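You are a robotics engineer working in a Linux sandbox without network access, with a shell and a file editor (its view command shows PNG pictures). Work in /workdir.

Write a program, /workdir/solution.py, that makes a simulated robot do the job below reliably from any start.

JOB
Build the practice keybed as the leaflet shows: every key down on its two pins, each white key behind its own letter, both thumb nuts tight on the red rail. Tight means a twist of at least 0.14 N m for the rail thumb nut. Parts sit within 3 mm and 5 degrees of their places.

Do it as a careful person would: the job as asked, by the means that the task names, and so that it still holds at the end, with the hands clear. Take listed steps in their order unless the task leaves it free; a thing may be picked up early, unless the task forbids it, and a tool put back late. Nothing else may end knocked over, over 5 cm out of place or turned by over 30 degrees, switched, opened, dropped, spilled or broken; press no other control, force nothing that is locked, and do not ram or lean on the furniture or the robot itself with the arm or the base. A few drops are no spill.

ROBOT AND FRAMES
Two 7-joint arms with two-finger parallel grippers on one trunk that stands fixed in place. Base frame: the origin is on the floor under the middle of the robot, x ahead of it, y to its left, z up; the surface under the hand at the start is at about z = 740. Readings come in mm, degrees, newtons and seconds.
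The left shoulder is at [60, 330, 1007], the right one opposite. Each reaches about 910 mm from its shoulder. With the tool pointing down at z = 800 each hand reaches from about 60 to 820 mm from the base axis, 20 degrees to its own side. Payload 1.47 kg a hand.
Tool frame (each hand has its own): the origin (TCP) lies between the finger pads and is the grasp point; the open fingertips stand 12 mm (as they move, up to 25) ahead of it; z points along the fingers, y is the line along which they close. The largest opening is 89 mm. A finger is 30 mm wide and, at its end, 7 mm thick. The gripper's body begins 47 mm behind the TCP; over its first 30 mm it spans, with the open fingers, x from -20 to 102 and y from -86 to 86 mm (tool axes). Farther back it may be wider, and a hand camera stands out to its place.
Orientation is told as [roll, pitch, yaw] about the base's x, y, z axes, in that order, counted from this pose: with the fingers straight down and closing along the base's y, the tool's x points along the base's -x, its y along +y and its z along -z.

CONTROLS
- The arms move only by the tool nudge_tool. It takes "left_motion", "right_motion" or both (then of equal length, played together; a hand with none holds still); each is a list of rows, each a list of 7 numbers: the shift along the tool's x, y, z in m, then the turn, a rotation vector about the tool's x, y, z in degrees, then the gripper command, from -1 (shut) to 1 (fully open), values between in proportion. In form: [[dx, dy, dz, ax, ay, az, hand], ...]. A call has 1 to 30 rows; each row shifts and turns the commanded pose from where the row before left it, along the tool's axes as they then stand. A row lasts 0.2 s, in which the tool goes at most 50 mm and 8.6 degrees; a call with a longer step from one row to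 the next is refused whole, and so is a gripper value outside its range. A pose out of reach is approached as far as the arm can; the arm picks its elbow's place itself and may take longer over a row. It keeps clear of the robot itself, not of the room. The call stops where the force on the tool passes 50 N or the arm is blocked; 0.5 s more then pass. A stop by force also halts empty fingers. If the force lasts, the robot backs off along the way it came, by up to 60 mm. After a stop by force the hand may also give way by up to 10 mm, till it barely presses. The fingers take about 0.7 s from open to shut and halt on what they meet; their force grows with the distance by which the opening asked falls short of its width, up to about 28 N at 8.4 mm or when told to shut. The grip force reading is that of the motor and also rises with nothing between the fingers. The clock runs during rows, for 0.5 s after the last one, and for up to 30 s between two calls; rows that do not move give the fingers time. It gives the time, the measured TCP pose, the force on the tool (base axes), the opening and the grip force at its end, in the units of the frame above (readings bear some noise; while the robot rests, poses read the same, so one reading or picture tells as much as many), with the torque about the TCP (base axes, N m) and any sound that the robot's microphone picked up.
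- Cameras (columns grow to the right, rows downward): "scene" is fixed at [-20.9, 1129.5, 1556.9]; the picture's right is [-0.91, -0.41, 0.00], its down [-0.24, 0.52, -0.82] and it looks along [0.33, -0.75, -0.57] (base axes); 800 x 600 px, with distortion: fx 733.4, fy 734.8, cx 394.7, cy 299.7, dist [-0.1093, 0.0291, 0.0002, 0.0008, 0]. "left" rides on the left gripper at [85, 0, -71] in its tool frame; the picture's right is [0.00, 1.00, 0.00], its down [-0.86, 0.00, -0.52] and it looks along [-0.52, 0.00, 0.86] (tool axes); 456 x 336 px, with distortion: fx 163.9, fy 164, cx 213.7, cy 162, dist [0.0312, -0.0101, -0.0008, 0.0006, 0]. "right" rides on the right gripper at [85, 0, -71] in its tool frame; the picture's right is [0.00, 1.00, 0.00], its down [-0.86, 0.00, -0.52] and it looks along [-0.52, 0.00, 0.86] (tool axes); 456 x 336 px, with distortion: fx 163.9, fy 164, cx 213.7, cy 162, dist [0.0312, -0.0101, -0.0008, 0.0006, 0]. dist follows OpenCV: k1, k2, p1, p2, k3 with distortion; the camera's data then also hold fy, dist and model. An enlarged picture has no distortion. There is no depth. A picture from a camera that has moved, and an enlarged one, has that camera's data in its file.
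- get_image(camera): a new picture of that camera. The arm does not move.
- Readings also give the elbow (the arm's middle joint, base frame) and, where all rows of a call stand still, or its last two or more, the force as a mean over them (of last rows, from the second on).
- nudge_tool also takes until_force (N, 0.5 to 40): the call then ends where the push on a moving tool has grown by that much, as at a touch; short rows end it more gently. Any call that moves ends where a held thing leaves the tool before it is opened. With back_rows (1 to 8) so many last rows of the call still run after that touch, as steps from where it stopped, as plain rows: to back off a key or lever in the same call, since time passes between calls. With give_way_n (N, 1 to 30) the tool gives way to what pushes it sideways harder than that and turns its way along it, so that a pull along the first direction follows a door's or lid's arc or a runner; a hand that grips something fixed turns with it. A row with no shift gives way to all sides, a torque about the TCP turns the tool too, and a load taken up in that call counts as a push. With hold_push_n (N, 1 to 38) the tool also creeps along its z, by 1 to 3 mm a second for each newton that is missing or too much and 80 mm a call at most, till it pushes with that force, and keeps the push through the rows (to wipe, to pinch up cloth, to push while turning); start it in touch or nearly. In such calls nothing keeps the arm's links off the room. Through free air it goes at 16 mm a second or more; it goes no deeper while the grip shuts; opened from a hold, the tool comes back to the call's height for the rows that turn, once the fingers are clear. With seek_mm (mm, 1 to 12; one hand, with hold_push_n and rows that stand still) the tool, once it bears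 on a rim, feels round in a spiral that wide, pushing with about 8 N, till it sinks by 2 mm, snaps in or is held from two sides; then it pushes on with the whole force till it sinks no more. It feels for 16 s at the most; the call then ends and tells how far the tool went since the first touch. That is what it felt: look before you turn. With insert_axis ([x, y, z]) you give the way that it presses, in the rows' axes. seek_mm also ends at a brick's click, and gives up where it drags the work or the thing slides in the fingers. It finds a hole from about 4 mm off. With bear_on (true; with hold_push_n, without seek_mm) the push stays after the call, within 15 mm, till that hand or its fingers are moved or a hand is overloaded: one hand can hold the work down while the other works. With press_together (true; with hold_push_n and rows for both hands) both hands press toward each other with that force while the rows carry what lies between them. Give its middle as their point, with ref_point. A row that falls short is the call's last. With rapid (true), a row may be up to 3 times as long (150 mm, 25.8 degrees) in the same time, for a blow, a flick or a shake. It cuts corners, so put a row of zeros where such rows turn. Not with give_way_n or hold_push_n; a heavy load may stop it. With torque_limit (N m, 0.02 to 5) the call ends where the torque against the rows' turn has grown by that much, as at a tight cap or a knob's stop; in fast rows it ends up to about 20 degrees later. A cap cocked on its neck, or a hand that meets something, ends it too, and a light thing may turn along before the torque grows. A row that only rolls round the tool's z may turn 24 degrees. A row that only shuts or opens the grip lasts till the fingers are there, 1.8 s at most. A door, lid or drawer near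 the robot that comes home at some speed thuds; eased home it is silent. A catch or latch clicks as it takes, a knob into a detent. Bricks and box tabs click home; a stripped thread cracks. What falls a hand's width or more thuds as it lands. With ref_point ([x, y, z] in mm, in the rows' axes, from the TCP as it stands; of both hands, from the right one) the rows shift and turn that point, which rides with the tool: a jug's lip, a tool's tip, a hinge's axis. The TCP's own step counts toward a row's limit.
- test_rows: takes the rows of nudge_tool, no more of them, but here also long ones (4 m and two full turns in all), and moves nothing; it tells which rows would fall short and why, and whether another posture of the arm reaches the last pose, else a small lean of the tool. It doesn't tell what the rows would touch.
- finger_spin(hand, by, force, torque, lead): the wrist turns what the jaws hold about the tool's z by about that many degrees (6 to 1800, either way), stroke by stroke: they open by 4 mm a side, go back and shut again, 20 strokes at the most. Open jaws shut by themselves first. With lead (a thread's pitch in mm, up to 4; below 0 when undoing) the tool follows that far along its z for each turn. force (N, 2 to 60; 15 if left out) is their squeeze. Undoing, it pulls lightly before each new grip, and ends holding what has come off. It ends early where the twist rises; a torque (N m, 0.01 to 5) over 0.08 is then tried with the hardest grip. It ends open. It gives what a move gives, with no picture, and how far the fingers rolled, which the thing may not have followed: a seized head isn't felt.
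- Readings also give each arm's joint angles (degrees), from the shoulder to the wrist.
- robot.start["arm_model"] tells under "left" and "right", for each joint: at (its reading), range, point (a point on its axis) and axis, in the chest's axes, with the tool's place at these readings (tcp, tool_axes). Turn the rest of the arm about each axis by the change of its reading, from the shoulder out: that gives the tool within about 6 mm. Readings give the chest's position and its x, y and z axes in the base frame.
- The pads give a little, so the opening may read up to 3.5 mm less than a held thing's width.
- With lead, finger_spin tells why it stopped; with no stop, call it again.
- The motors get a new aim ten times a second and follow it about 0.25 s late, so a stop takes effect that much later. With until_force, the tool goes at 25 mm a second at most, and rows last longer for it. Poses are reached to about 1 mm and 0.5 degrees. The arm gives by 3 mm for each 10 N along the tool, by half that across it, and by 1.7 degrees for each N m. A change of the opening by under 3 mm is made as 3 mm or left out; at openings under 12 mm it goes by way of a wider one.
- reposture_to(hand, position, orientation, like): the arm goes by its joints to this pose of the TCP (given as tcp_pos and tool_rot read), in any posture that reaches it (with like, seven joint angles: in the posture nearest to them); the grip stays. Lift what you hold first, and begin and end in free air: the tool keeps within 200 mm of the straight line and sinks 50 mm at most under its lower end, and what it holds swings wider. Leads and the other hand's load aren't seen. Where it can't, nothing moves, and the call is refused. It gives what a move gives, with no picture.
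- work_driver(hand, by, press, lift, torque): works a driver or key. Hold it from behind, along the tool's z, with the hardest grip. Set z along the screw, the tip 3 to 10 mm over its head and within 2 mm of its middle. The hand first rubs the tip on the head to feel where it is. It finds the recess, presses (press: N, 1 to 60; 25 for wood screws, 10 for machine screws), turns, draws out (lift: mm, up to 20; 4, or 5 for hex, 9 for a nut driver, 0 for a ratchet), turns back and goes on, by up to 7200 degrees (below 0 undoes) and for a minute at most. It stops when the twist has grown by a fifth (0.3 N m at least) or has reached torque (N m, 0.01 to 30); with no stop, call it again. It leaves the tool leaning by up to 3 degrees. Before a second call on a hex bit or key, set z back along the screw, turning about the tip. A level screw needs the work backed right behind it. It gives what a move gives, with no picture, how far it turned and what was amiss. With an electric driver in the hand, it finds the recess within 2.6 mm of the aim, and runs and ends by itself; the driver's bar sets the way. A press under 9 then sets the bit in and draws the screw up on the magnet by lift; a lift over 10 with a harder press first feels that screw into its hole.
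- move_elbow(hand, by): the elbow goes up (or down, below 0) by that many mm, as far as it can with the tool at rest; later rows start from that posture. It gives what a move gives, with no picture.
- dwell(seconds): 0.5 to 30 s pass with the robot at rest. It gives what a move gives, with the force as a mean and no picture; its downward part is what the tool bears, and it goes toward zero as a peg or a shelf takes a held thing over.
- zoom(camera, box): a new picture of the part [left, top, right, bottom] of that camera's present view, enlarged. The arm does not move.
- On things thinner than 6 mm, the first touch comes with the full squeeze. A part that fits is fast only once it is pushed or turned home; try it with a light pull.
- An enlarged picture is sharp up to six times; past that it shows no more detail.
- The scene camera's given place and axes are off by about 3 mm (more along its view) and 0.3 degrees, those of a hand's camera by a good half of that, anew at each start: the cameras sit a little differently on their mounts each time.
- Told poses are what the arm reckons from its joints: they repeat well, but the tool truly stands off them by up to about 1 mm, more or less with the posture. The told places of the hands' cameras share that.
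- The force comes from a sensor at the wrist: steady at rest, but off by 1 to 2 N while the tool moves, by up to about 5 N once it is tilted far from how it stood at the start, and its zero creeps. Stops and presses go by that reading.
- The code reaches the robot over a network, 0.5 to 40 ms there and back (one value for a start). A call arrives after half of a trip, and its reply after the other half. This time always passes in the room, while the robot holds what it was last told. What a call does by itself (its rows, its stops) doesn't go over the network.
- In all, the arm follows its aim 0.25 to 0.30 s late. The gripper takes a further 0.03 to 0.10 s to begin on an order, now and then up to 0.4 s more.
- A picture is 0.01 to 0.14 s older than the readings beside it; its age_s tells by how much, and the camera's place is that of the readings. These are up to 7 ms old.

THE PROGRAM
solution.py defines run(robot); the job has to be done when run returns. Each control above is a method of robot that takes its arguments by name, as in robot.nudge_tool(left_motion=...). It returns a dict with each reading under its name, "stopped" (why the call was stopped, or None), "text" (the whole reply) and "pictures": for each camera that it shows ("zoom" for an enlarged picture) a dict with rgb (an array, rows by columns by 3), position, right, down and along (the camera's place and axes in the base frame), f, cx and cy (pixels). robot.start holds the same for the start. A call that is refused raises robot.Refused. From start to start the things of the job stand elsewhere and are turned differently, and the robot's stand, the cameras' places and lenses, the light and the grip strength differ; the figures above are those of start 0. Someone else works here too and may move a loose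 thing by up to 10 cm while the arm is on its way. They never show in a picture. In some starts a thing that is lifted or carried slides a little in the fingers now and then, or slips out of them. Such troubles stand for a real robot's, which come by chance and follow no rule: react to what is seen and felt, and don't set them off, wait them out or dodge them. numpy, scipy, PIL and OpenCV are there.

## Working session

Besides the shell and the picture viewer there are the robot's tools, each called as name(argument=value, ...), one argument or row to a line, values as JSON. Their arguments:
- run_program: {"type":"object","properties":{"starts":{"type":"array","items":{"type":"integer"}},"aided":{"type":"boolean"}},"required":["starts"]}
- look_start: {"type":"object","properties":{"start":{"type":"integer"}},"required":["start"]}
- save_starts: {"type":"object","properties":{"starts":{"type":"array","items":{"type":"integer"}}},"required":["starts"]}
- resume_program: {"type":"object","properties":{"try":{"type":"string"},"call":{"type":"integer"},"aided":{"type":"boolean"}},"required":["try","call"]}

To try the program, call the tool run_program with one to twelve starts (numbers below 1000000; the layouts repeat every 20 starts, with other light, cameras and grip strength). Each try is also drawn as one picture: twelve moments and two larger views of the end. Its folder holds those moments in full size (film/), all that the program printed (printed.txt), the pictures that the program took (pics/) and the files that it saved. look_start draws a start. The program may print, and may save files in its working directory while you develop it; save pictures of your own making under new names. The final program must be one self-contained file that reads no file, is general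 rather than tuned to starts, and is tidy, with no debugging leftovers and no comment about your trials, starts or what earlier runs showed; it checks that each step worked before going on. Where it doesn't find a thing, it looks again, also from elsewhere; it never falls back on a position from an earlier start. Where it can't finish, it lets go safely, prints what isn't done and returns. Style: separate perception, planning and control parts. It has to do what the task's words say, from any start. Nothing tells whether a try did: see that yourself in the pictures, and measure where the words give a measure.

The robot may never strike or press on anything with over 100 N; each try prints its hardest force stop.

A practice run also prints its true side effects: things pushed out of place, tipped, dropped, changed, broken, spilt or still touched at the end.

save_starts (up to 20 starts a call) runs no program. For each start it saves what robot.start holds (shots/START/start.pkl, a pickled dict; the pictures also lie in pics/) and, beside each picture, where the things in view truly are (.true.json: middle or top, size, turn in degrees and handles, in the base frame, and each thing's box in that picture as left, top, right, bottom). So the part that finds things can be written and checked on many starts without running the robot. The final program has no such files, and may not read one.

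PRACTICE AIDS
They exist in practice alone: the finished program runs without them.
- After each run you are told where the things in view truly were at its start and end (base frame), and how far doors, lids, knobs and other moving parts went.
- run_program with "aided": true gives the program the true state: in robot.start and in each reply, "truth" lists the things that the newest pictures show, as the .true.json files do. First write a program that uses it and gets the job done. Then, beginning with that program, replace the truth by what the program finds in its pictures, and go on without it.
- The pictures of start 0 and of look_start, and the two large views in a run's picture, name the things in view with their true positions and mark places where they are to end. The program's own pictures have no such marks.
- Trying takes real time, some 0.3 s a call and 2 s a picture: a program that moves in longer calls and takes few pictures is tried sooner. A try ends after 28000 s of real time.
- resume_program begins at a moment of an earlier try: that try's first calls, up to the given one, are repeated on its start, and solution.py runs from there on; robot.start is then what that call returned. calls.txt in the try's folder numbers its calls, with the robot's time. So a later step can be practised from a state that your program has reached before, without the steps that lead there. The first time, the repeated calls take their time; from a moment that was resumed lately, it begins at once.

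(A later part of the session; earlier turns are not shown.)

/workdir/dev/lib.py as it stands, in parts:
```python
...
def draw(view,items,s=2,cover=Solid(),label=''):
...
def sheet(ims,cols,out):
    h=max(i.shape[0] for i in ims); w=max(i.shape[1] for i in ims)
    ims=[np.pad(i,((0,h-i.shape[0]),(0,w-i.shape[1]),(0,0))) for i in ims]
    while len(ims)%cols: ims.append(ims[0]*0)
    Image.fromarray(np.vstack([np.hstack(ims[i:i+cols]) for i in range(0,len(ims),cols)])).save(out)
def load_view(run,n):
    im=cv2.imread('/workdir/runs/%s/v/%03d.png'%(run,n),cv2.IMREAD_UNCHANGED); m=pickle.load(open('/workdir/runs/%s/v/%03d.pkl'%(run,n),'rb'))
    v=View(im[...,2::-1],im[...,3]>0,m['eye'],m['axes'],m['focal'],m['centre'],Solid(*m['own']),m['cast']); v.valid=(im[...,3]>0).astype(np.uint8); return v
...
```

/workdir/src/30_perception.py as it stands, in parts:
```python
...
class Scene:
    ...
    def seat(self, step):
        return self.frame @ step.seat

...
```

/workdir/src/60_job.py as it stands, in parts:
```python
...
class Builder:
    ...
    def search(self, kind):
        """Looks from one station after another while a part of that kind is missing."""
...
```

run_program(
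  starts=[61,62,44,45,46,47],
  aided=false,
)

```text
start 61: the program ran to its end; ended at 856 s after 489 calls; force stops 0; side effects: none; picture: runs/032_start61/film.png
truly, at the start (base frame, mm): key frame middle [515.0, 78.0, 788.0], turned -90.0 degrees; low c piano key middle [410.0, 307.0, 761.0], turned -94.0 degrees; d piano key middle [415.0, -265.0, 761.0], turned -89.0 degrees; e piano key middle [413.0, -97.0, 761.0], turned -93.0 degrees; f piano key middle [587.0, -151.0, 761.0], turned -86.0 degrees; g piano key middle [410.0, 251.0, 761.0], turned -90.0 degrees; a piano key middle [583.0, 309.0, 761.0], turned -94.0 degrees; b piano key middle [409.0, 419.0, 761.0], turned -89.0 degrees; high c piano key middle [414.0, -209.0, 761.0], turned -91.0 degrees; sharp piano key middle [583.0, 253.0, 766.0], turned -89.0 degrees; sharp piano key middle [409.0, 363.0, 766.0], turned -88.0 degrees; sharp piano key middle [582.0, 365.0, 766.0], turned -91.0 degrees; sharp piano key middle [414.0, -153.0, 766.0], turned -90.0 degrees; sharp piano key middle [586.0, -95.0, 766.0], turned -89.0 degrees; cheek block middle [582.0, 421.0, 769.0], turned -90.0 degrees; cheek block middle [671.0, -263.0, 769.0], turned 107.0 degrees
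truly, at the end (base frame, mm): key frame middle [515.0, 78.0, 788.0], turned -89.0 degrees; low c piano key middle [524.0, 160.0, 785.0], turned -89.0 degrees; d piano key middle [525.0, 137.0, 785.0], turned -89.0 degrees; e piano key middle [524.0, 114.0, 785.0], turned -89.0 degrees; f piano key middle [526.0, 90.0, 785.0], turned -89.0 degrees; g piano key middle [525.0, 66.0, 785.0], turned -89.0 degrees; a piano key middle [526.0, 43.0, 785.0], turned -89.0 degrees; b piano key middle [526.0, 20.0, 785.0], turned -89.0 degrees; high c piano key middle [526.0, -4.0, 785.0], turned -89.0 degrees; sharp piano key middle [549.0, 151.0, 790.0], turned -89.0 degrees; sharp piano key middle [550.0, 28.0, 790.0], turned -89.0 degrees; sharp piano key middle [549.0, 123.0, 790.0], turned -89.0 degrees; sharp piano key middle [549.0, 81.0, 790.0], turned -89.0 degrees; sharp piano key middle [550.0, 55.0, 790.0], turned -89.0 degrees; cheek block middle [523.0, 186.0, 786.0], turned -89.0 degrees; cheek block middle [526.0, -30.0, 786.0], turned 91.0 degrees
The keybed is built.

start 62: the program ran to its end; ended at 852 s after 503 calls; force stops 0; side effects: none; picture: runs/032_start62/film.png
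truly, at the start (base frame, mm): key frame middle [422.0, 75.0, 788.0], turned -92.0 degrees; low c piano key middle [327.0, 309.0, 761.0], turned -96.0 degrees; d piano key middle [308.0, -263.0, 761.0], turned -91.0 degrees; e piano key middle [313.0, -95.0, 761.0], turned -95.0 degrees; f piano key middle [484.0, -157.0, 761.0], turned -88.0 degrees; g piano key middle [325.0, 253.0, 761.0], turned -92.0 degrees; a piano key middle [500.0, 303.0, 761.0], turned -96.0 degrees; b piano key middle [331.0, 421.0, 761.0], turned -91.0 degrees; high c piano key middle [310.0, -207.0, 761.0], turned -93.0 degrees; sharp piano key middle [498.0, 247.0, 766.0], turned -91.0 degrees; sharp piano key middle [329.0, 365.0, 766.0], turned -90.0 degrees; sharp piano key middle [502.0, 359.0, 766.0], turned -93.0 degrees; sharp piano key middle [311.0, -151.0, 766.0], turned -92.0 degrees; sharp piano key middle [486.0, -101.0, 766.0], turned -91.0 degrees; cheek block middle [517.0, 438.0, 769.0], turned 97.0 degrees; cheek block middle [574.0, -300.0, 769.0], turned -71.0 degrees
truly, at the end (base frame, mm): key frame middle [423.0, 76.0, 788.0], turned -92.0 degrees; low c piano key middle [436.0, 158.0, 785.0], turned -92.0 degrees; d piano key middle [434.0, 134.0, 785.0], turned -92.0 degrees; e piano key middle [434.0, 111.0, 785.0], turned -92.0 degrees; f piano key middle [434.0, 87.0, 785.0], turned -91.0 degrees; g piano key middle [433.0, 64.0, 785.0], turned -92.0 degrees; a piano key middle [431.0, 40.0, 785.0], turned -92.0 degrees; b piano key middle [431.0, 17.0, 785.0], turned -92.0 degrees; high c piano key middle [431.0, -7.0, 785.0], turned -92.0 degrees; sharp piano key middle [459.0, 148.0, 790.0], turned -91.0 degrees; sharp piano key middle [455.0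, 24.0, 790.0], turned -92.0 degrees; sharp piano key middle [456.0, 78.0, 790.0], turned -92.0 degrees; sharp piano key middle [456.0, 51.0, 790.0], turned -92.0 degrees; sharp piano key middle [459.0, 119.0, 790.0], turned -92.0 degrees; cheek block middle [436.0, 184.0, 786.0], turned 88.0 degrees; cheek block middle [429.0, -33.0, 786.0], turned -92.0 degrees
B key: the fingers did not close on the B key
The keybed is built.

start 44: the program ran to its end; ended at 1558 s after 1028 calls; force stops 0; side effects: none; picture: runs/032_start44/film.png
truly, at the start (base frame, mm): key frame middle [420.0, 173.0, 788.0], turned -91.0 degrees; low c piano key middle [319.0, 404.0, 761.0], turned -95.0 degrees; d piano key middle [313.0, -168.0, 761.0], turned -90.0 degrees; e piano key middle [315.0, 0.0, 761.0], turned -94.0 degrees; f piano key middle [487.0, -58.0, 761.0], turned -87.0 degrees; g piano key middle [319.0, 348.0, 761.0], turned -91.0 degrees; a piano key middle [492.0, 402.0, 761.0], turned -95.0 degrees; b piano key middle [296.0, 519.0, 761.0], turned 92.0 degrees; high c piano key middle [313.0, -112.0, 761.0], turned -92.0 degrees; sharp piano key middle [492.0, 346.0, 766.0], turned -90.0 degrees; sharp piano key middle [320.0, 460.0, 766.0], turned -89.0 degrees; sharp piano key middle [493.0, 458.0, 766.0], turned -92.0 degrees; sharp piano key middle [314.0, -56.0, 766.0], turned -91.0 degrees; sharp piano key middle [488.0, -2.0, 766.0], turned -90.0 degrees; cheek block middle [578.0, 555.0, 769.0], turned 123.0 degrees; cheek block middle [514.0, -178.0, 769.0], turned -98.0 degrees
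truly, at the end (base frame, mm): key frame middle [420.0, 173.0, 788.0], turned -91.0 degrees; low c piano key middle [431.0, 254.0, 785.0], turned -91.0 degrees; d piano key middle [431.0, 231.0, 785.0], turned -91.0 degrees; e piano key middle [430.0, 208.0, 785.0], turned -91.0 degrees; f piano key middle [430.0, 184.0, 785.0], turned -90.0 degrees; g piano key middle [430.0, 161.0, 785.0], turned -91.0 degrees; a piano key middle [430.0, 137.0, 785.0], turned -91.0 degrees; b piano key middle [430.0, 114.0, 785.0], turned -91.0 degrees; high c piano key middle [429.0, 90.0, 785.0], turned -91.0 degrees; sharp piano key middle [455.0, 245.0, 790.0], turned -91.0 degrees; sharp piano key middle [454.0, 122.0, 790.0], turned -91.0 degrees; sharp piano key middle [454.0, 175.0, 790.0], turned -91.0 degrees; sharp piano key middle [454.0, 148.0, 790.0], turned -91.0 degrees; sharp piano key middle [455.0, 217.0, 790.0], turned -91.0 degrees; cheek block middle [432.0, 281.0, 786.0], turned 89.0 degrees; cheek block middle [428.0, 64.0, 786.0], turned -91.0 degrees
D sharp: the D sharp is not down on its seat
D sharp: the D sharp does not go over its pins
D sharp: the D sharp does not go over its pins
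D sharp: the D sharp does not go over its pins
D sharp: the D sharp does not go over its pins
D sharp: the D sharp does not go over its pins
D sharp: the D sharp does not go over its pins
D sharp: the D sharp does not go over its pins
D sharp: the D sharp does not go over its pins
D sharp: the D sharp does not go over its pins
D sharp: the D sharp does not go over its pins
The keybed is built.

start 45: the program ran to its end; ended at 985 s after 556 calls; force stops 0; side effects: none; picture: runs/032_start45/film.png
truly, at the start (base frame, mm): key frame middle [485.0, 124.0, 788.0], turned -92.0 degrees; low c piano key middle [390.0, 358.0, 761.0], turned -96.0 degrees; d piano key middle [370.0, -214.0, 761.0], turned -91.0 degrees; e piano key middle [376.0, -46.0, 761.0], turned -95.0 degrees; f piano key middle [547.0, -108.0, 761.0], turned -88.0 degrees; g piano key middle [388.0, 302.0, 761.0], turned -92.0 degrees; a piano key middle [563.0, 352.0, 761.0], turned -96.0 degrees; b piano key middle [394.0, 470.0, 761.0], turned -91.0 degrees; high c piano key middle [372.0, -158.0, 761.0], turned -93.0 degrees; sharp piano key middle [561.0, 296.0, 766.0], turned -91.0 degrees; sharp piano key middle [392.0, 414.0, 766.0], turned -90.0 degrees; sharp piano key middle [565.0, 408.0, 766.0], turned -93.0 degrees; sharp piano key middle [374.0, -102.0, 766.0], turned -92.0 degrees; sharp piano key middle [521.0, -37.0, 766.0], turned 100.0 degrees; cheek block middle [653.0, 535.0, 759.0], turned 106.0 degrees; cheek block middle [543.0, -220.0, 769.0], turned -92.0 degrees
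truly, at the end (base frame, mm): key frame middle [485.0, 124.0, 788.0], turned -92.0 degrees; low c piano key middle [498.0, 206.0, 785.0], turned -92.0 degrees; d piano key middle [497.0, 182.0, 785.0], turned -92.0 degrees; e piano key middle [497.0, 159.0, 785.0], turned -92.0 degrees; f piano key middle [496.0, 135.0, 785.0], turned -92.0 degrees; g piano key middle [494.0, 112.0, 785.0], turned -92.0 degrees; a piano key middle [494.0, 88.0, 785.0], turned -92.0 degrees; b piano key middle [494.0, 65.0, 785.0], turned -92.0 degrees; high c piano key middle [493.0, 42.0, 785.0], turned -92.0 degrees; sharp piano key middle [522.0, 195.0, 790.0], turned -92.0 degrees; sharp piano key middle [517.0, 99.0, 790.0], turned -92.0 degrees; sharp piano key middle [521.0, 168.0, 790.0], turned -92.0 degrees; sharp piano key middle [520.0, 126.0, 790.0], turned -92.0 degrees; sharp piano key middle [518.0, 73.0, 790.0], turned -92.0 degrees; cheek block middle [499.0, 232.0, 786.0], turned -92.0 degrees; cheek block middle [491.0, 15.0, 786.0], turned -92.0 degrees
The keybed is built.

start 46: the program ran to its end; ended at 858 s after 501 calls; force stops 0; side effects: none; picture: runs/032_start46/film.png
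truly, at the start (base frame, mm): key frame middle [480.0, 128.0, 788.0], turned -92.0 degrees; low c piano key middle [384.0, 361.0, 761.0], turned -96.0 degrees; d piano key middle [368.0, -211.0, 761.0], turned -91.0 degrees; e piano key middle [372.0, -43.0, 761.0], turned -95.0 degrees; f piano key middle [544.0, -104.0, 761.0], turned -88.0 degrees; g piano key middle [382.0, 305.0, 761.0], turned -92.0 degrees; a piano key middle [557.0, 356.0, 761.0], turned -96.0 degrees; b piano key middle [387.0, 473.0, 761.0], turned -91.0 degrees; high c piano key middle [369.0, -155.0, 761.0], turned -93.0 degrees; sharp piano key middle [555.0, 300.0, 766.0], turned -91.0 degrees; sharp piano key middle [371.0, 421.0, 766.0], turned -98.0 degrees; sharp piano key middle [558.0, 412.0, 766.0], turned -93.0 degrees; sharp piano key middle [371.0, -99.0, 766.0], turned -92.0 degrees; sharp piano key middle [545.0, -48.0, 766.0], turned -91.0 degrees; cheek block middle [633.0, 514.0, 768.0], turned 9.0 degrees; cheek block middle [592.0, -252.0, 769.0], turned 117.0 degrees
truly, at the end (base frame, mm): key frame middle [481.0, 129.0, 788.0], turned -91.0 degrees; low c piano key middle [493.0, 211.0, 785.0], turned -91.0 degrees; d piano key middle [493.0, 187.0, 785.0], turned -91.0 degrees; e piano key middle [492.0, 164.0, 785.0], turned -91.0 degrees; f piano key middle [492.0, 140.0, 785.0], turned -91.0 degrees; g piano key middle [491.0, 117.0, 785.0], turned -91.0 degrees; a piano key middle [491.0, 93.0, 785.0], turned -91.0 degrees; b piano key middle [490.0, 70.0, 785.0], turned -91.0 degrees; high c piano key middle [489.0, 46.0, 785.0], turned -91.0 degrees; sharp piano key middle [517.0, 200.0, 790.0], turned -91.0 degrees; sharp piano key middle [514.0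, 77.0, 790.0], turned -91.0 degrees; sharp piano key middle [514.0, 131.0, 790.0], turned -91.0 degrees; sharp piano key middle [515.0, 104.0, 790.0], turned -91.0 degrees; sharp piano key middle [516.0, 173.0, 790.0], turned -91.0 degrees; cheek block middle [493.0, 237.0, 786.0], turned -91.0 degrees; cheek block middle [489.0, 20.0, 786.0], turned 89.0 degrees
The keybed is built.

start 47: the program ran to its end; ended at 867 s after 506 calls; force stops 0; side effects: none; picture: runs/032_start47/film.png
truly, at the start (base frame, mm): key frame middle [463.0, 25.0, 788.0], turned -90.0 degrees; low c piano key middle [360.0, 255.0, 761.0], turned -94.0 degrees; d piano key middle [360.0, -317.0, 761.0], turned -89.0 degrees; e piano key middle [360.0, -149.0, 761.0], turned -93.0 degrees; f piano key middle [533.0, -205.0, 761.0], turned -86.0 degrees; g piano key middle [360.0, 199.0, 761.0], turned -90.0 degrees; a piano key middle [533.0, 255.0, 761.0], turned -94.0 degrees; b piano key middle [360.0, 367.0, 761.0], turned -89.0 degrees; high c piano key middle [360.0, -261.0, 761.0], turned -91.0 degrees; sharp piano key middle [533.0, 199.0, 766.0], turned -89.0 degrees; sharp piano key middle [360.0, 311.0, 766.0], turned -88.0 degrees; sharp piano key middle [533.0, 311.0, 766.0], turned -91.0 degrees; sharp piano key middle [360.0, -205.0, 766.0], turned -90.0 degrees; sharp piano key middle [533.0, -149.0, 766.0], turned -89.0 degrees; cheek block middle [583.0, 422.0, 768.0], turned 134.0 degrees; cheek block middle [560.0, -308.0, 769.0], turned -90.0 degrees
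truly, at the end (base frame, mm): key frame middle [463.0, 25.0, 788.0], turned -90.0 degrees; low c piano key middle [473.0, 108.0, 785.0], turned -90.0 degrees; d piano key middle [473.0, 84.0, 785.0], turned -90.0 degrees; e piano key middle [473.0, 61.0, 785.0], turned -90.0 degrees; f piano key middle [474.0, 37.0, 785.0], turned -90.0 degrees; g piano key middle [474.0, 13.0, 785.0], turned -91.0 degrees; a piano key middle [474.0, -10.0, 785.0], turned -90.0 degrees; b piano key middle [473.0, -33.0, 785.0], turned -90.0 degrees; high c piano key middle [473.0, -57.0, 785.0], turned -90.0 degrees; sharp piano key middle [497.0, 70.0, 790.0], turned -90.0 degrees; sharp piano key middle [498.0, -25.0, 790.0], turned -90.0 degrees; sharp piano key middle [497.0, 28.0, 790.0], turned -90.0 degrees; sharp piano key middle [496.0, 1.0, 790.0], turned -90.0 degrees; sharp piano key middle [497.0, 98.0, 790.0], turned -90.0 degrees; cheek block middle [473.0, -83.0, 786.0], turned 90.0 degrees; cheek block middle [473.0, 134.0, 786.0], turned -90.0 degrees
The keybed is built.
```

```bash
cd /workdir; awk '/== C sharp/,/== F sharp/' runs/032_start44/log.txt | grep -v "test_rows" | cut -c1-200 | head -110
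```

```text
 246.9 == C sharp  (call 227, real 420)
 246.9  pick left direct (487.3 347.0 790.9 | 0.0 0.0 0.4) open 24
 250.8  v39 item True 0.99 (492.1 346.2 751.7 | -0.0 0.1 0.5) from (491.3 347.1 751.2 | 0.0 0.0 0.4)
 254.3  probe left 0.0 (488.7 346.5 792.1 | 0.0 0.1 0.6) [0.0, 0.0, 0.0] #234
 255.3  grasp 12.3 of 12.2 [0.1, 0.0, -0.1] #235
 259.0  v40 held 0.86 (452.7 245.7 834.2 | -0.4 0.1 -0.7) diff (-0.8 -0.1 -0.4 | 0.0 0.0 0.0)
 259.0  v40 frame True (419.8 173.0 751.3 | 0.1 0.1 -0.4) q0.94 s0.68
 261.3  v41 held 0.90 (455.0 245.7 803.8 | 0.3 0.1 -0.5) diff (-0.1 0.2 0.1 | 0.0 0.0 0.1)
 261.3  v41 frame True (419.8 173.1 751.4 | 0.0 0.1 -0.4) q0.90 s0.56
 261.3  settled in 0 [-0.07 -0.14 -0.49  0.31 -0.08 -0.09]
 264.7  probe left 0.0 (452.3 245.5 819.7 | 0.2 0.0 -0.6) [-0.1, -0.9, -0.4] #244
 267.2  v42 frame True (420.1 173.0 751.2 | 0.1 0.2 -0.4) q0.94 s0.64
 267.2  v42 seated 0.87 (0.4 -0.3 0.3 | 0.0 -0.0 0.3) d0.8
 267.2 == D sharp  (call 248, real 455)
 267.2  pick left direct (485.5 -1.7 790.9 | -0.0 0.0 0.3) open 24
 271.0  v43 item True 1.00 (488.0 -2.0 751.5 | -0.0 0.0 0.5) from (489.5 -1.7 751.2 | -0.0 0.0 0.3)
 274.5  probe left 0.0 (484.4 -2.1 791.1 | 0.0 0.1 0.6) [0.1, -0.1, -0.2] #255
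 275.5  grasp 12.3 of 12.2 [0.4, -0.1, -0.1] #256
 279.7  v44 held 0.88 (455.0 217.5 834.4 | 0.5 0.2 -0.6) diff (-0.1 -0.1 0.1 | 0.0 0.0 -0.0)
 279.7  v44 frame True (419.8 173.0 751.2 | 0.1 0.2 -0.4) q0.94 s0.86
 282.0  v45 held 0.92 (455.0 216.9 804.8 | 0.1 -0.1 -0.1) diff (-0.3 -0.2 0.1 | -0.0 0.0 0.0)
 282.0  v45 frame True (419.7 172.9 751.5 | 0.1 0.1 -0.4) q0.91 s0.76
 285.8  settled in 3 [ 0.34 -0.17 -0.06  0.45  0.13 -0.15]
 288.5  probe left 0.0 (451.3 217.1 819.7 | 0.3 0.1 -0.4) [0.2, -0.6, -0.6] #268
 291.0  v46 frame True (419.7 173.1 751.2 | 0.1 0.2 -0.4) q0.94 s0.84
 291.0  v46 seated 0.87 (-2.2 -0.5 3.6 | 0.2 0.7 0.7) d4.8
 295.6  probe left 11.6 (453.4 216.4 829.0 | 0.1 0.1 -0.3) [0.0, 0.2, 0.2] #274
 297.2  v47 frame True (419.8 173.0 751.2 | 0.1 0.2 -0.4) q0.94 s0.84
 297.2  v47 seated 0.84 (-0.9 -1.3 9.6 | -1.3 -3.0 0.2) d12.3
 297.2 MISHAP the D sharp is not down on its seat #277
 299.8  v48 item True 0.80 (470.0 217.7 751.4 | -0.0 -0.0 -0.5) from (453.8 216.1 784.8 | -1.2 -2.7 -0.3)
 299.8 == D sharp  (call 283, real 526)
 299.8  pick left direct (488.5 458.9 790.8 | 0.0 0.0 -1.6) open 30
 304.5  v49 item True 0.97 (493.2 457.9 751.5 | 0.0 0.0 -1.5) from (492.5 458.8 751.1 | 0.0 0.0 -1.6)
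 308.1  probe left 0.0 (489.9 458.4 791.2 | -0.2 0.1 -1.3) [0.2, 0.3, 0.0] #290
 309.3  grasp 12.3 of 12.2 [0.2, 0.0, -0.1] #291
 313.7  v50 held 0.85 (454.0 217.3 832.5 | 0.1 0.1 -0.8) diff (-0.3 -0.0 0.0 | 0.0 0.0 -0.0)
 313.7  v50 frame True (419.9 172.9 751.2 | 0.1 0.2 -0.5) q0.94 s0.86
 316.4  v51 held 0.90 (455.0 217.2 804.8 | 0.2 0.1 -0.2) diff (-0.0 -0.0 0.0 | 0.0 0.0 0.1)
 316.4  v51 frame True (419.9 173.0 751.4 | 0.1 0.1 -0.4) q0.90 s0.76
 316.4  settled in 0 [ 0.07 -0.22  0.4   0.07 -0.02  0.21]
 318.4  probe left 25.0 (451.1 217.0 844.4 | 0.1 0.1 -0.4) [-0.1, 0.0, 0.4] #300
 319.6  v52 held 0.89 (454.9 217.0 804.8 | 0.2 0.1 -0.2) diff (0.0 -0.0 0.1 | 0.0 0.0 -0.0)
 319.6  v52 frame True (420.0 172.9 751.4 | 0.1 0.2 -0.4) q0.90 s0.76
 323.1  settled in 3 [-0.25  0.22  0.19  0.09 -0.03  0.2 ]
 324.2  probe left 24.8 (450.9 217.6 844.2 | 0.2 0.1 -0.4) [-0.3, 0.2, 0.7] #307
 325.3  v53 held 0.90 (454.8 217.6 804.8 | 0.1 0.1 -0.2) diff (0.1 0.1 0.1 | -0.0 0.0 0.0)
 325.3  v53 frame True (419.9 172.9 751.4 | 0.1 0.2 -0.4) q0.90 s0.76
 329.0  settled in 3 [ 0.03  0.07  0.31 -0.03 -0.01 -0.26]
 330.1  probe left 24.9 (449.8 217.3 844.3 | 0.2 0.1 -0.8) [0.0, 0.3, 0.6] #314
 331.3  v54 held 0.88 (453.3 217.1 804.8 | -0.4 0.3 -0.7) diff (-0.2 0.1 -0.1 | 0.0 0.0 0.0)
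 331.3  v54 frame True (419.8 172.9 751.4 | 0.1 0.2 -0.4) q0.91 s0.77
 333.1  v55 held 0.89 (455.7 217.1 804.6 | 0.2 0.2 -0.3) diff (-0.1 -0.4 -0.1 | 0.0 0.0 0.1)
 333.1  v55 frame True (419.7 172.7 751.3 | 0.1 0.2 -0.4) q0.89 s0.76
 333.1  settled in 0 [-0.21  0.06  0.39  0.08 -0.02  0.12]
 335.0  probe left 25.0 (452.4 217.5 844.3 | 0.2 0.1 -0.4) [-0.2, 0.2, 0.3] #321
 336.2 MISHAP the D sharp does not go over its pins #322
 359.1  probe left 4.7 (409.5 325.1 791.6 | -0.1 0.0 -0.9) [-0.2, 0.2, 0.5] #325
 364.1  v56 item True 0.72 (470.8 216.0 751.3 | 0.0 -0.0 0.8) from (470.0 217.7 751.4 | -0.0 -0.0 -0.5)
 364.1  v56 item True 0.95 (413.0 325.5 751.4 | 0.0 -0.0 -0.3) from (412.8 324.7 751.3 | 0.0 0.0 -0.4)
 364.1 == D sharp  (call 333, real 706)
 364.1  pick left direct (409.0 325.5 791.1 | 0.0 -0.0 -0.3) open 30
 368.0  v57 item True 0.98 (413.5 325.3 751.7 | -0.0 -0.0 -0.7) from (413.0 325.5 751.4 | 0.0 -0.0 -0.3)
 371.6  probe left 0.0 (409.6 324.6 791.6 | -0.1 -0.1 -0.7) [-0.2, 0.3, -0.1] #340
 372.6  grasp 12.3 of 12.2 [-0.1, 0.6, 0.2] #341
 376.4  v58 held 0.84 (454.9 217.1 833.7 | 0.0 0.6 0.1) diff (-0.3 -0.0 -0.4 | 0.0 0.1 0.2)
 376.4  v58 frame True (419.9 173.1 751.0 | 0.1 0.2 -0.4) q0.94 s0.87
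 378.9  v59 held 0.83 (455.3 217.8 804.3 | -0.0 -0.2 -0.8) diff (0.2 0.2 0.0 | -0.1 0.1 0.1)
 378.9  v59 frame True (419.9 173.1 751.2 | 0.1 0.1 -0.4) q0.90 s0.75
 381.6  settled in 2 [ 0.04 -0.17  0.16 -0.02  0.18  0.19]
 382.7  probe left 25.3 (450.8 216.8 844.5 | 0.1 0.4 -0.6) [-0.3, 0.6, 0.7] #352
 383.9  v60 held 0.85 (455.1 216.9 804.4 | 0.1 -0.1 -0.3) diff (-0.1 -0.2 0.1 | -0.0 0.0 -0.0)
 383.9  v60 frame True (419.9 172.8 751.4 | 0.1 0.2 -0.4) q0.90 s0.76
 383.9  settled in 0 [ 0.05 -0.22  0.04 -0.02 -0.3   0.06]
 386.1  probe left 24.7 (451.2 216.8 844.2 | 0.1 -0.3 -0.6) [0.2, 0.3, 0.0] #356
 387.2  v61 held 0.86 (455.3 216.8 804.4 | 0.1 -0.1 -0.4) diff (0.0 0.1 0.1 | 0.0 0.0 -0.0)
 387.2  v61 frame True (420.0 172.9 751.4 | 0.1 0.2 -0.4) q0.90 s0.76
 390.3  settled in 2 [ 0.16 -0.15  0.44 -0.01  0.45  0.14]
 391.4  probe left 25.2 (450.0 216.9 844.6 | 0.1 0.4 -0.5) [-0.3, 0.6, 0.5] #362
 392.1  v62 held 0.87 (453.3 216.7 804.8 | 0.1 0.6 -0.4) diff (-0.4 -0.2 0.1 | 0.0 0.0 -0.1)
 392.1  v62 frame True (419.7 173.0 751.5 | 0.1 0.2 -0.4) q0.91 s0.77
 394.1  v63 held 0.87 (456.5 217.6 804.6 | 0.0 -0.0 -0.4) diff (0.5 -0.1 -0.1 | -0.1 0.1 0.1)
 394.1  v63 frame True (420.1 173.0 751.3 | 0.1 0.2 -0.4) q0.90 s0.75
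 396.1  settled in 1 [ 0.12  0.35  0.36 -0.07 -0.18  0.07]
 397.2  probe left 24.9 (452.5 217.6 844.3 | 0.1 -0.3 -0.6) [-0.2, 0.4, 0.1] #370
 398.3 MISHAP the D sharp does not go over its pins #371
 421.4  probe left 4.6 (410.9 328.5 791.3 | 0.4 -0.4 -0.7) [-0.1, 0.3, 0.1] #374
 426.3  v64 item True 0.83 (469.3 217.2 752.8 | -0.3 -3.7 -0.7) from (470.8 216.0 751.3 | 0.0 -0.0 0.8)
 426.3  v64 item True 0.94 (414.3 329.0 751.4 | 0.0 -0.0 -0.1) from (413.3 328.0 751.3 | 0.0 0.0 -0.4)
 426.3 == D sharp  (call 382, real 886)
 426.3  pick left direct (410.3 329.0 791.1 | 0.0 -0.0 -0.1) open 30
 430.3  v65 item True 1.00 (414.5 328.7 751.5 | -0.0 0.0 -0.6) from (414.3 329.0 751.4 | 0.0 -0.0 -0.1)
 433.9  probe left 0.0 (410.9 328.6 791.9 | 0.0 -0.2 -0.8) [0.1, 0.0, 0.1] #389
 435.1  grasp 12.3 of 12.2 [-0.1, -0.1, -0.1] #390
 438.8  v66 held 0.86 (455.4 217.4 832.2 | 0.2 0.4 -0.1) diff (-0.1 0.0 -0.5 | 0.0 0.1 0.2)
 438.8  v66 frame True (419.8 173.0 751.3 | 0.1 0.2 -0.4) q0.94 s0.85
 441.4  v67 held 0.88 (455.0 217.7 804.6 | -0.0 0.3 -0.3) diff (-0.0 0.0 0.0 | -0.0 0.0 0.1)
 441.4  v67 frame True (420.0 173.0 751.4 | 0.1 0.2 -0.4) q0.90 s0.76
 446.1  settled in 4 [-0.23 -0.3   0.19 -0.11 -0.13  0.15]
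 447.1  probe left 25.4 (450.4 216.7 844.8 | 0.1 0.1 -0.5) [-0.6, 0.2, 1.3] #403
 448.3  v68 held 0.89 (455.2 217.5 804.5 | 0.1 0.3 -0.3) diff (-0.2 -0.2 -0.2 | -0.0 0.1 0.0)
 448.3  v68 frame True (419.8 172.9 751.3 | 0.1 0.2 -0.4) q0.90 s0.76
 453.8  settled in 5 [ 0.23  0.05  0.2   0.1  -0.01  0.35]
 454.8  probe left 25.5 (451.2 217.4 844.8 | 0.3 -0.1 -0.2) [-0.2, 0.7, 1.1] #412
 455.9  v69 held 0.89 (455.0 217.3 804.4 | 0.2 0.1 -0.1) diff (0.0 -0.1 -0.0 | 0.0 0.0 -0.1)
 455.9  v69 frame True (420.1 172.8 751.3 | 0.1 0.2 -0.4) q0.90 s0.76
 462.6  settled in 6 [ 0.09 -0.08  0.12 -0.2   0.14 -0.34]
 463.6  probe left 25.4 (449.9 217.2 844.7 | -0.1 0.2 -0.9) [-0.4, 0.1, 0.5] #422
 464.8  v70 held 0.90 (454.5 218.3 804.5 | 0.2 0.1 -0.7) diff (-0.1 0.0 -0.1 | -0.0 0.0 0.1)
 464.8  v70 frame True (419.9 172.8 751.2 | 0.1 0.2 -0.4) q0.91 s0.75
```

```bash
cd /workdir && awk '/== C sharp/,/== F sharp/' runs/032_start44/log.txt | grep -v "test_rows\|frame True\|held\|settled\|probe left 2[45]\|grasp" | cut -c1-170 | tail -32; cat > /tmp/a5.py <<'E'
exec(open('/workdir/dev/lib.py').read())
run=sys.argv[1]; ims=[draw(load_view(run,int(n)),[],float(os.environ.get('S',1)),label=n) for n in sys.argv[2:]]
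sheet(ims,int(os.environ.get('C',4)),'/tmp/w/a.png')
E
S=1.3 C=3 python3 /tmp/a5.py 032_start44 45 46 47 48 51 56
```

```text
 757.8  v101 item True 0.71 (470.7 216.4 751.4 | 0.0 -0.0 1.2) from (470.3 216.3 751.5 | 0.0 -0.0 1.0)
 757.8  v101 item True 0.94 (412.9 328.5 751.4 | 0.0 0.0 -0.0) from (412.9 327.8 751.4 | 0.0 0.0 -0.4)
 757.8 == D sharp  (call 645, real 1789)
 757.8  pick left direct (408.9 328.5 791.1 | 0.0 0.0 -0.0) open 30
 761.6  v102 item True 1.00 (413.2 328.3 751.5 | 0.0 0.0 -0.5) from (412.9 328.5 751.4 | 0.0 0.0 -0.0)
 765.3  probe left 0.0 (408.7 328.7 790.7 | 0.2 0.2 -0.6) [-0.1, 0.0, 0.3] #652
 792.0  probe left 23.9 (451.7 217.0 843.5 | 0.5 0.2 -0.6) [-0.1, 0.2, 0.9] #682
 793.1 MISHAP the D sharp does not go over its pins #683
 816.4  probe left 4.6 (409.2 328.4 790.7 | 0.2 -0.2 -0.7) [-0.2, 0.1, 0.8] #686
 821.4  v108 item True 0.72 (470.5 216.5 751.5 | 0.0 -0.0 1.2) from (470.7 216.4 751.4 | 0.0 -0.0 1.2)
 821.4  v108 item True 0.94 (413.0 328.9 751.5 | -0.0 -0.0 -0.1) from (413.3 328.0 751.5 | 0.0 0.0 -0.4)
 821.4 == D sharp  (call 694, real 1961)
 821.4  pick left direct (409.0 328.9 791.2 | -0.0 -0.0 -0.1) open 30
 825.2  v109 item True 1.00 (413.6 328.7 751.5 | -0.0 0.0 -0.6) from (413.0 328.9 751.5 | -0.0 -0.0 -0.1)
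 828.9  probe left 0.0 (409.5 329.2 790.8 | -0.2 -0.1 -0.5) [0.2, -0.4, 0.3] #701
 864.1 MISHAP the D sharp does not go over its pins #740
 887.8  probe left 4.2 (408.8 328.2 790.9 | 0.0 -0.3 -0.4) [0.0, 0.4, 0.9] #743
 892.7  v116 item True 0.84 (469.5 217.4 752.5 | 0.5 -3.6 -0.6) from (470.5 216.5 751.5 | 0.0 -0.0 1.2)
 892.7  v116 item True 0.95 (412.7 328.2 751.4 | 0.0 0.0 0.1) from (413.2 328.0 751.4 | 0.0 0.0 -0.4)
 892.7 == D sharp  (call 751, real 2171)
 892.7  pick left direct (408.7 328.2 791.1 | 0.0 0.0 0.1) open 30
 897.0  v117 item True 1.00 (413.3 328.0 751.6 | -0.0 0.0 -0.3) from (412.7 328.2 751.4 | 0.0 0.0 0.1)
 900.7  probe left 0.0 (408.9 328.0 790.8 | 0.0 0.0 -0.5) [0.3, -0.1, 0.1] #758
 939.2 MISHAP the D sharp does not go over its pins #799
 963.2  probe left 4.4 (409.7 328.1 790.6 | -0.4 -0.2 -0.4) [0.0, 0.6, 1.0] #802
 968.2  v123 item True 0.65 (468.6 215.6 751.5 | 0.0 -0.0 1.2) from (469.5 217.4 752.5 | 0.5 -3.6 -0.6)
 968.2  v123 item True 0.95 (413.6 327.9 751.6 | 0.0 0.0 0.1) from (412.9 328.0 751.5 | 0.0 0.0 -0.4)
 968.2  v123 parts False sharp 1.00 (319.9 460.3 751.2 | 0.0 0.0 1.6); sharp 0.95 (315.6 -55.4 751.2 | -0.0 0.0 -0.9); sharp 0.95 (413.6 327.9 751.6 | -0.0 0.0 0.2); shar
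 968.2  v[123] strays 0.91 (455.1 216.6 775.1 | 0.5 0.3 0.1)
1000.0  v[124, 123] strays 0.88 (453.9 216.3 777.6 | -0.6 1.3 0.0)
1031.6  v125 seated 0.79 (0.5 -0.3 0.3 | 0.0 -0.0 -0.1) d0.7
1031.6 == F sharp  (call 820, real 2499)
```

View /tmp/w/a.png

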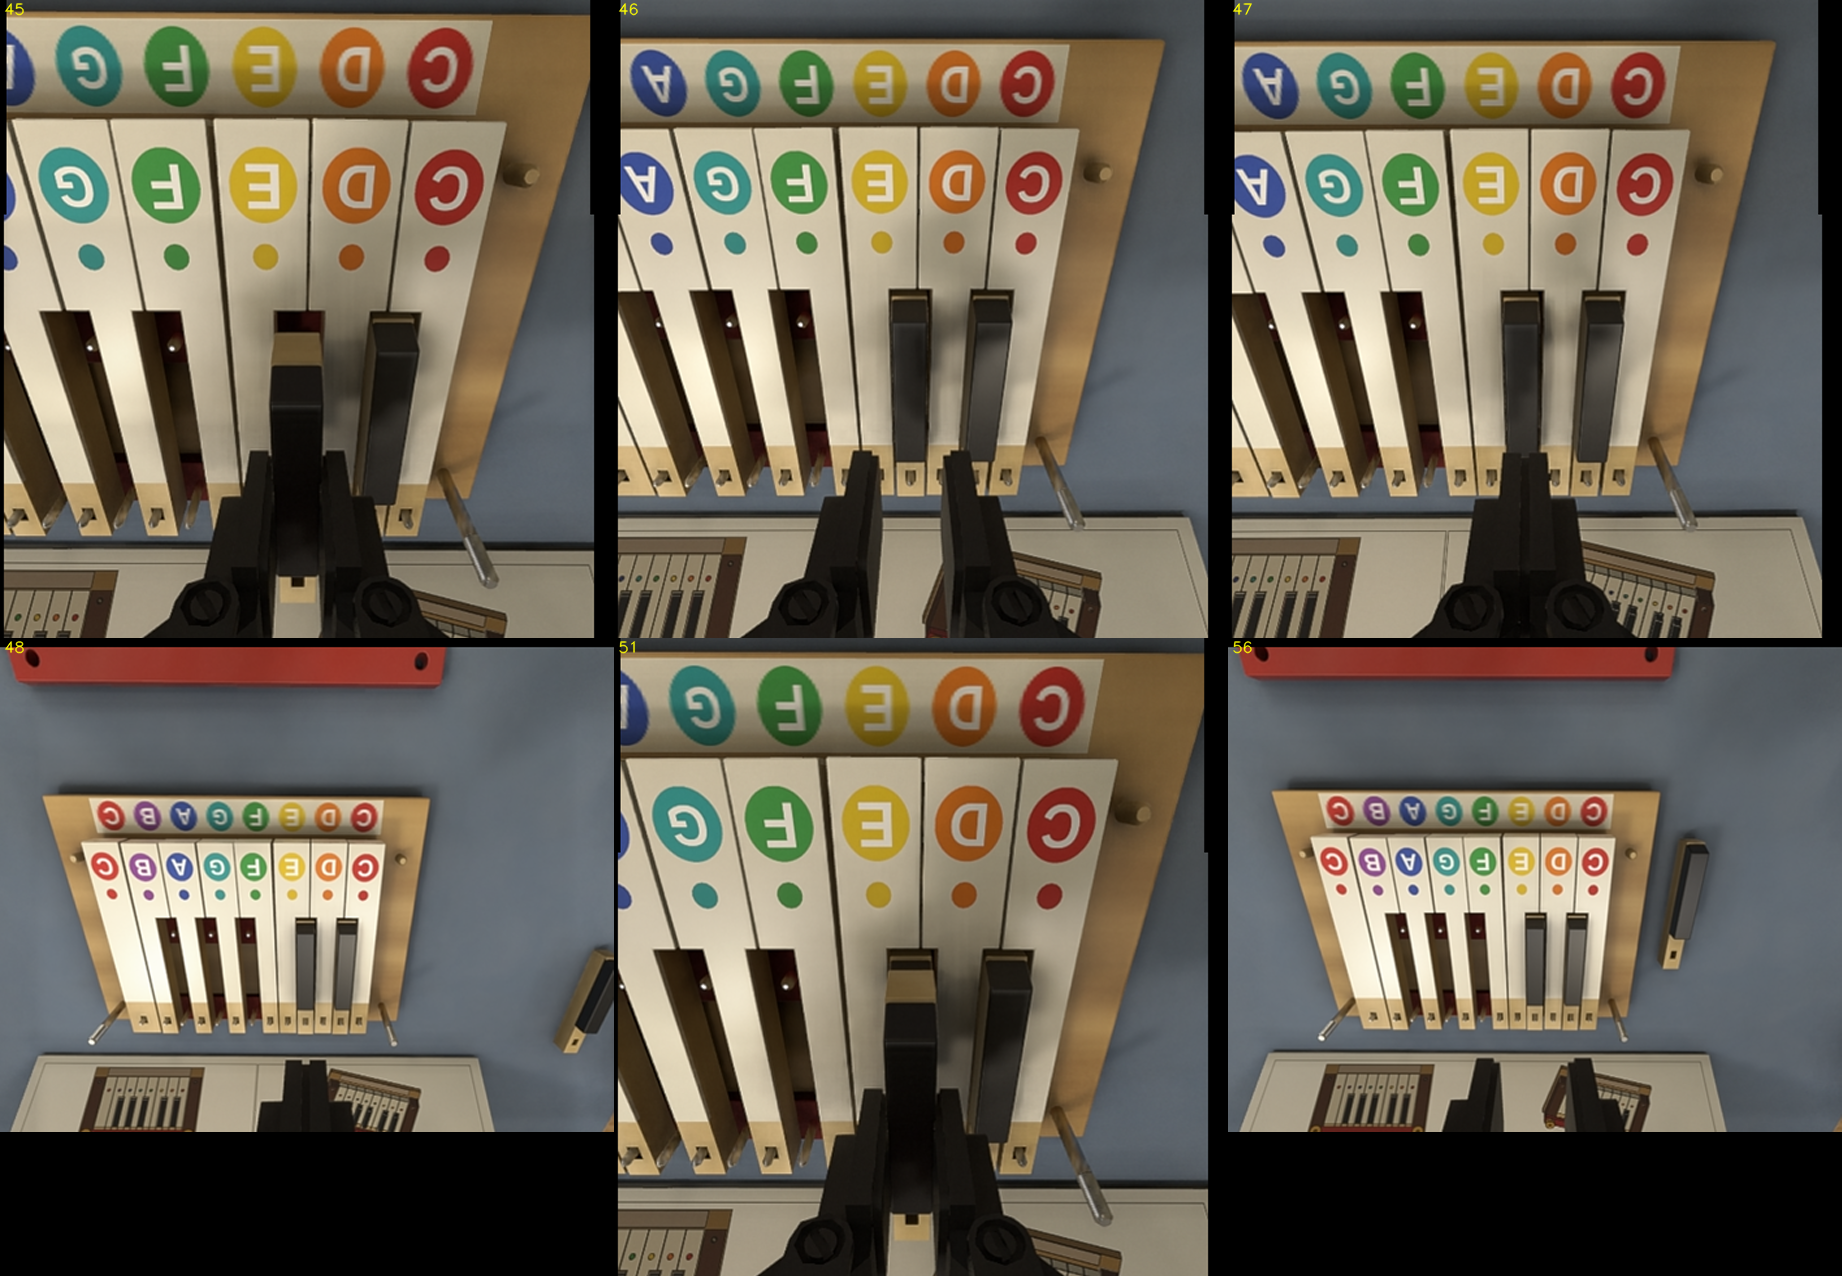

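```bash
cd /workdir && awk '/== B key/,/== high C/' runs/032_start62/log.txt | grep -v "test_rows\|frame True\|settled" | cut -c1-170 | head -14; cat > /tmp/st.py <<'E'
import re,sys,glob,numpy as np
for f in sorted(glob.glob('/workdir/runs/%s_*/log.txt'%sys.argv[1])):
    L=open(f).read().split('\n'); step=None; seat=[];held=[];item=[];fr=[];odd=[]
    for l in L:
        m=re.search(r'== (.*?)  \(',l)
        if m: step=m[1]
        m=re.search(r'v(\d+) seated ([\d.]+) .* d([\d.]+)',l)
        if m: seat.append((float(m[2]),float(m[3]),step,m[1]))
        m=re.search(r'v(\d+) held ([\d.]+)',l)
        if m: held.append((float(m[2]),step,m[1]))
        m=re.search(r'v(\d+) item \w+ ([\d.]+)',l)
        if m: item.append((float(m[2]),step,m[1]))
        m=re.search(r'v(\d+) frame .* q([\d.]+)',l)
        if m: fr.append((float(m[2]),step,m[1]))
        m=re.search(r'probe left ([\d.]+)',l)
        if m and float(m[1])>6: odd.append((step,float(m[1])))
        if 'RELAY' in l or 'HANDOVER' in l or 'TIP' in l: odd.append((step,l.split()[3]))
    print(f.split('/')[3],'\n seat low',sorted(seat)[:3],'\n miss',sorted(seat,key=lambda s:-s[1])[:3],'\n held',sorted(held)[:2],'item',sorted(item)[:2],'frame',sorted(fr)[:2],'\n odd',odd[:8])
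    print(' spins',[re.search(r'rolled[^\d-]*(-?\d+)',l)[1] for l in L if 'finger_spin' in l and re.search(r'rolled[^\d-]*(-?\d+)',l)])
E
python3 /tmp/st.py 032
```

```text
 205.9 == B key  (call 185, real 362)
 205.9  pick left direct (328.3 414.6 781.8 | 0.0 -0.0 -1.1) open 30
 210.3  v31 item True 0.99 (332.3 420.1 751.8 | 0.0 0.1 -1.0) from (332.4 419.5 751.8 | 0.0 -0.0 -1.1)
 214.1  probe left 0.0 (328.3 414.9 781.3 | -0.4 0.1 -1.3) [0.2, -0.5, -0.3] #192
 216.1 MISHAP the fingers did not close on the B key #194
 218.3  v32 item True 0.96 (330.5 363.9 751.9 | -0.0 0.0 -0.3) from (330.7 363.5 751.9 | 0.0 0.0 -0.0)
 218.3  v32 parts False B key 0.96 (370.1 413.1 751.9 | 0.0 0.0 -1.3) missing []
 218.3 == B key  (call 200, real 381)
 218.3  pick left direct (365.9 408.2 781.9 | 0.0 0.0 -1.3) open 30
 222.0  v33 item True 0.96 (369.9 413.4 751.9 | -0.0 0.1 -1.3) from (370.1 413.1 751.9 | 0.0 0.0 -1.3)
 225.8  probe left 0.0 (366.4 409.2 781.6 | 0.1 0.2 -1.4) [0.2, -0.9, -0.3] #207
 226.8  grasp 12.6 of 12.2 [0.0, -1.0, -0.3] #208
 231.8  v34 held 0.87 (428.9 15.5 835.6 | -0.2 0.1 -2.3) diff (0.0 0.1 0.8 | -0.0 -0.0 0.0)
 234.5  v35 held 0.88 (430.8 16.1 806.0 | -0.2 -0.2 -2.1) diff (-0.3 -0.2 0.4 | -0.1 0.0 0.1)
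032_start44 
 seat low [(0.79, 0.7, 'D sharp', '125'), (0.82, 0.4, 'F sharp', '129'), (0.84, 12.3, 'D sharp', '47')] 
 miss [(0.84, 12.3, 'D sharp', '47'), (0.87, 4.8, 'D sharp', '46'), (0.86, 1.3, 'G sharp', '133')] 
 held [(0.75, 'rail', '147'), (0.78, 'D sharp', '118')] item [(0.65, 'D sharp', '123'), (0.67, 'D sharp', '79')] frame [(0.62, 'rail', '147'), (0.66, 'rail', '148')] 
 odd [('D sharp', 11.6), ('D sharp', 25.0), ('D sharp', 24.8), ('D sharp', 24.9), ('D sharp', 25.0), ('D sharp', 25.3), ('D sharp', 24.7), ('D sharp', 25.2)]
 spins ['1060', '1080', '44', '1160', '1017']Traceback (most recent call last):
  File "/tmp/st.py", line 18, in <module>
    print(f.split('/')[3],'\n seat low',sorted(seat)[:3],'\n miss',sorted(seat,key=lambda s:-s[1])[:3],'\n held',sorted(held)[:2],'item',sorted(item)[:2],'frame',sorted(fr)[:2],'\n odd',odd[:8])
                                                                                                                                                                  ~~~~~~^^^^
TypeError: '<' not supported between instances of 'str' and 'NoneType'
```

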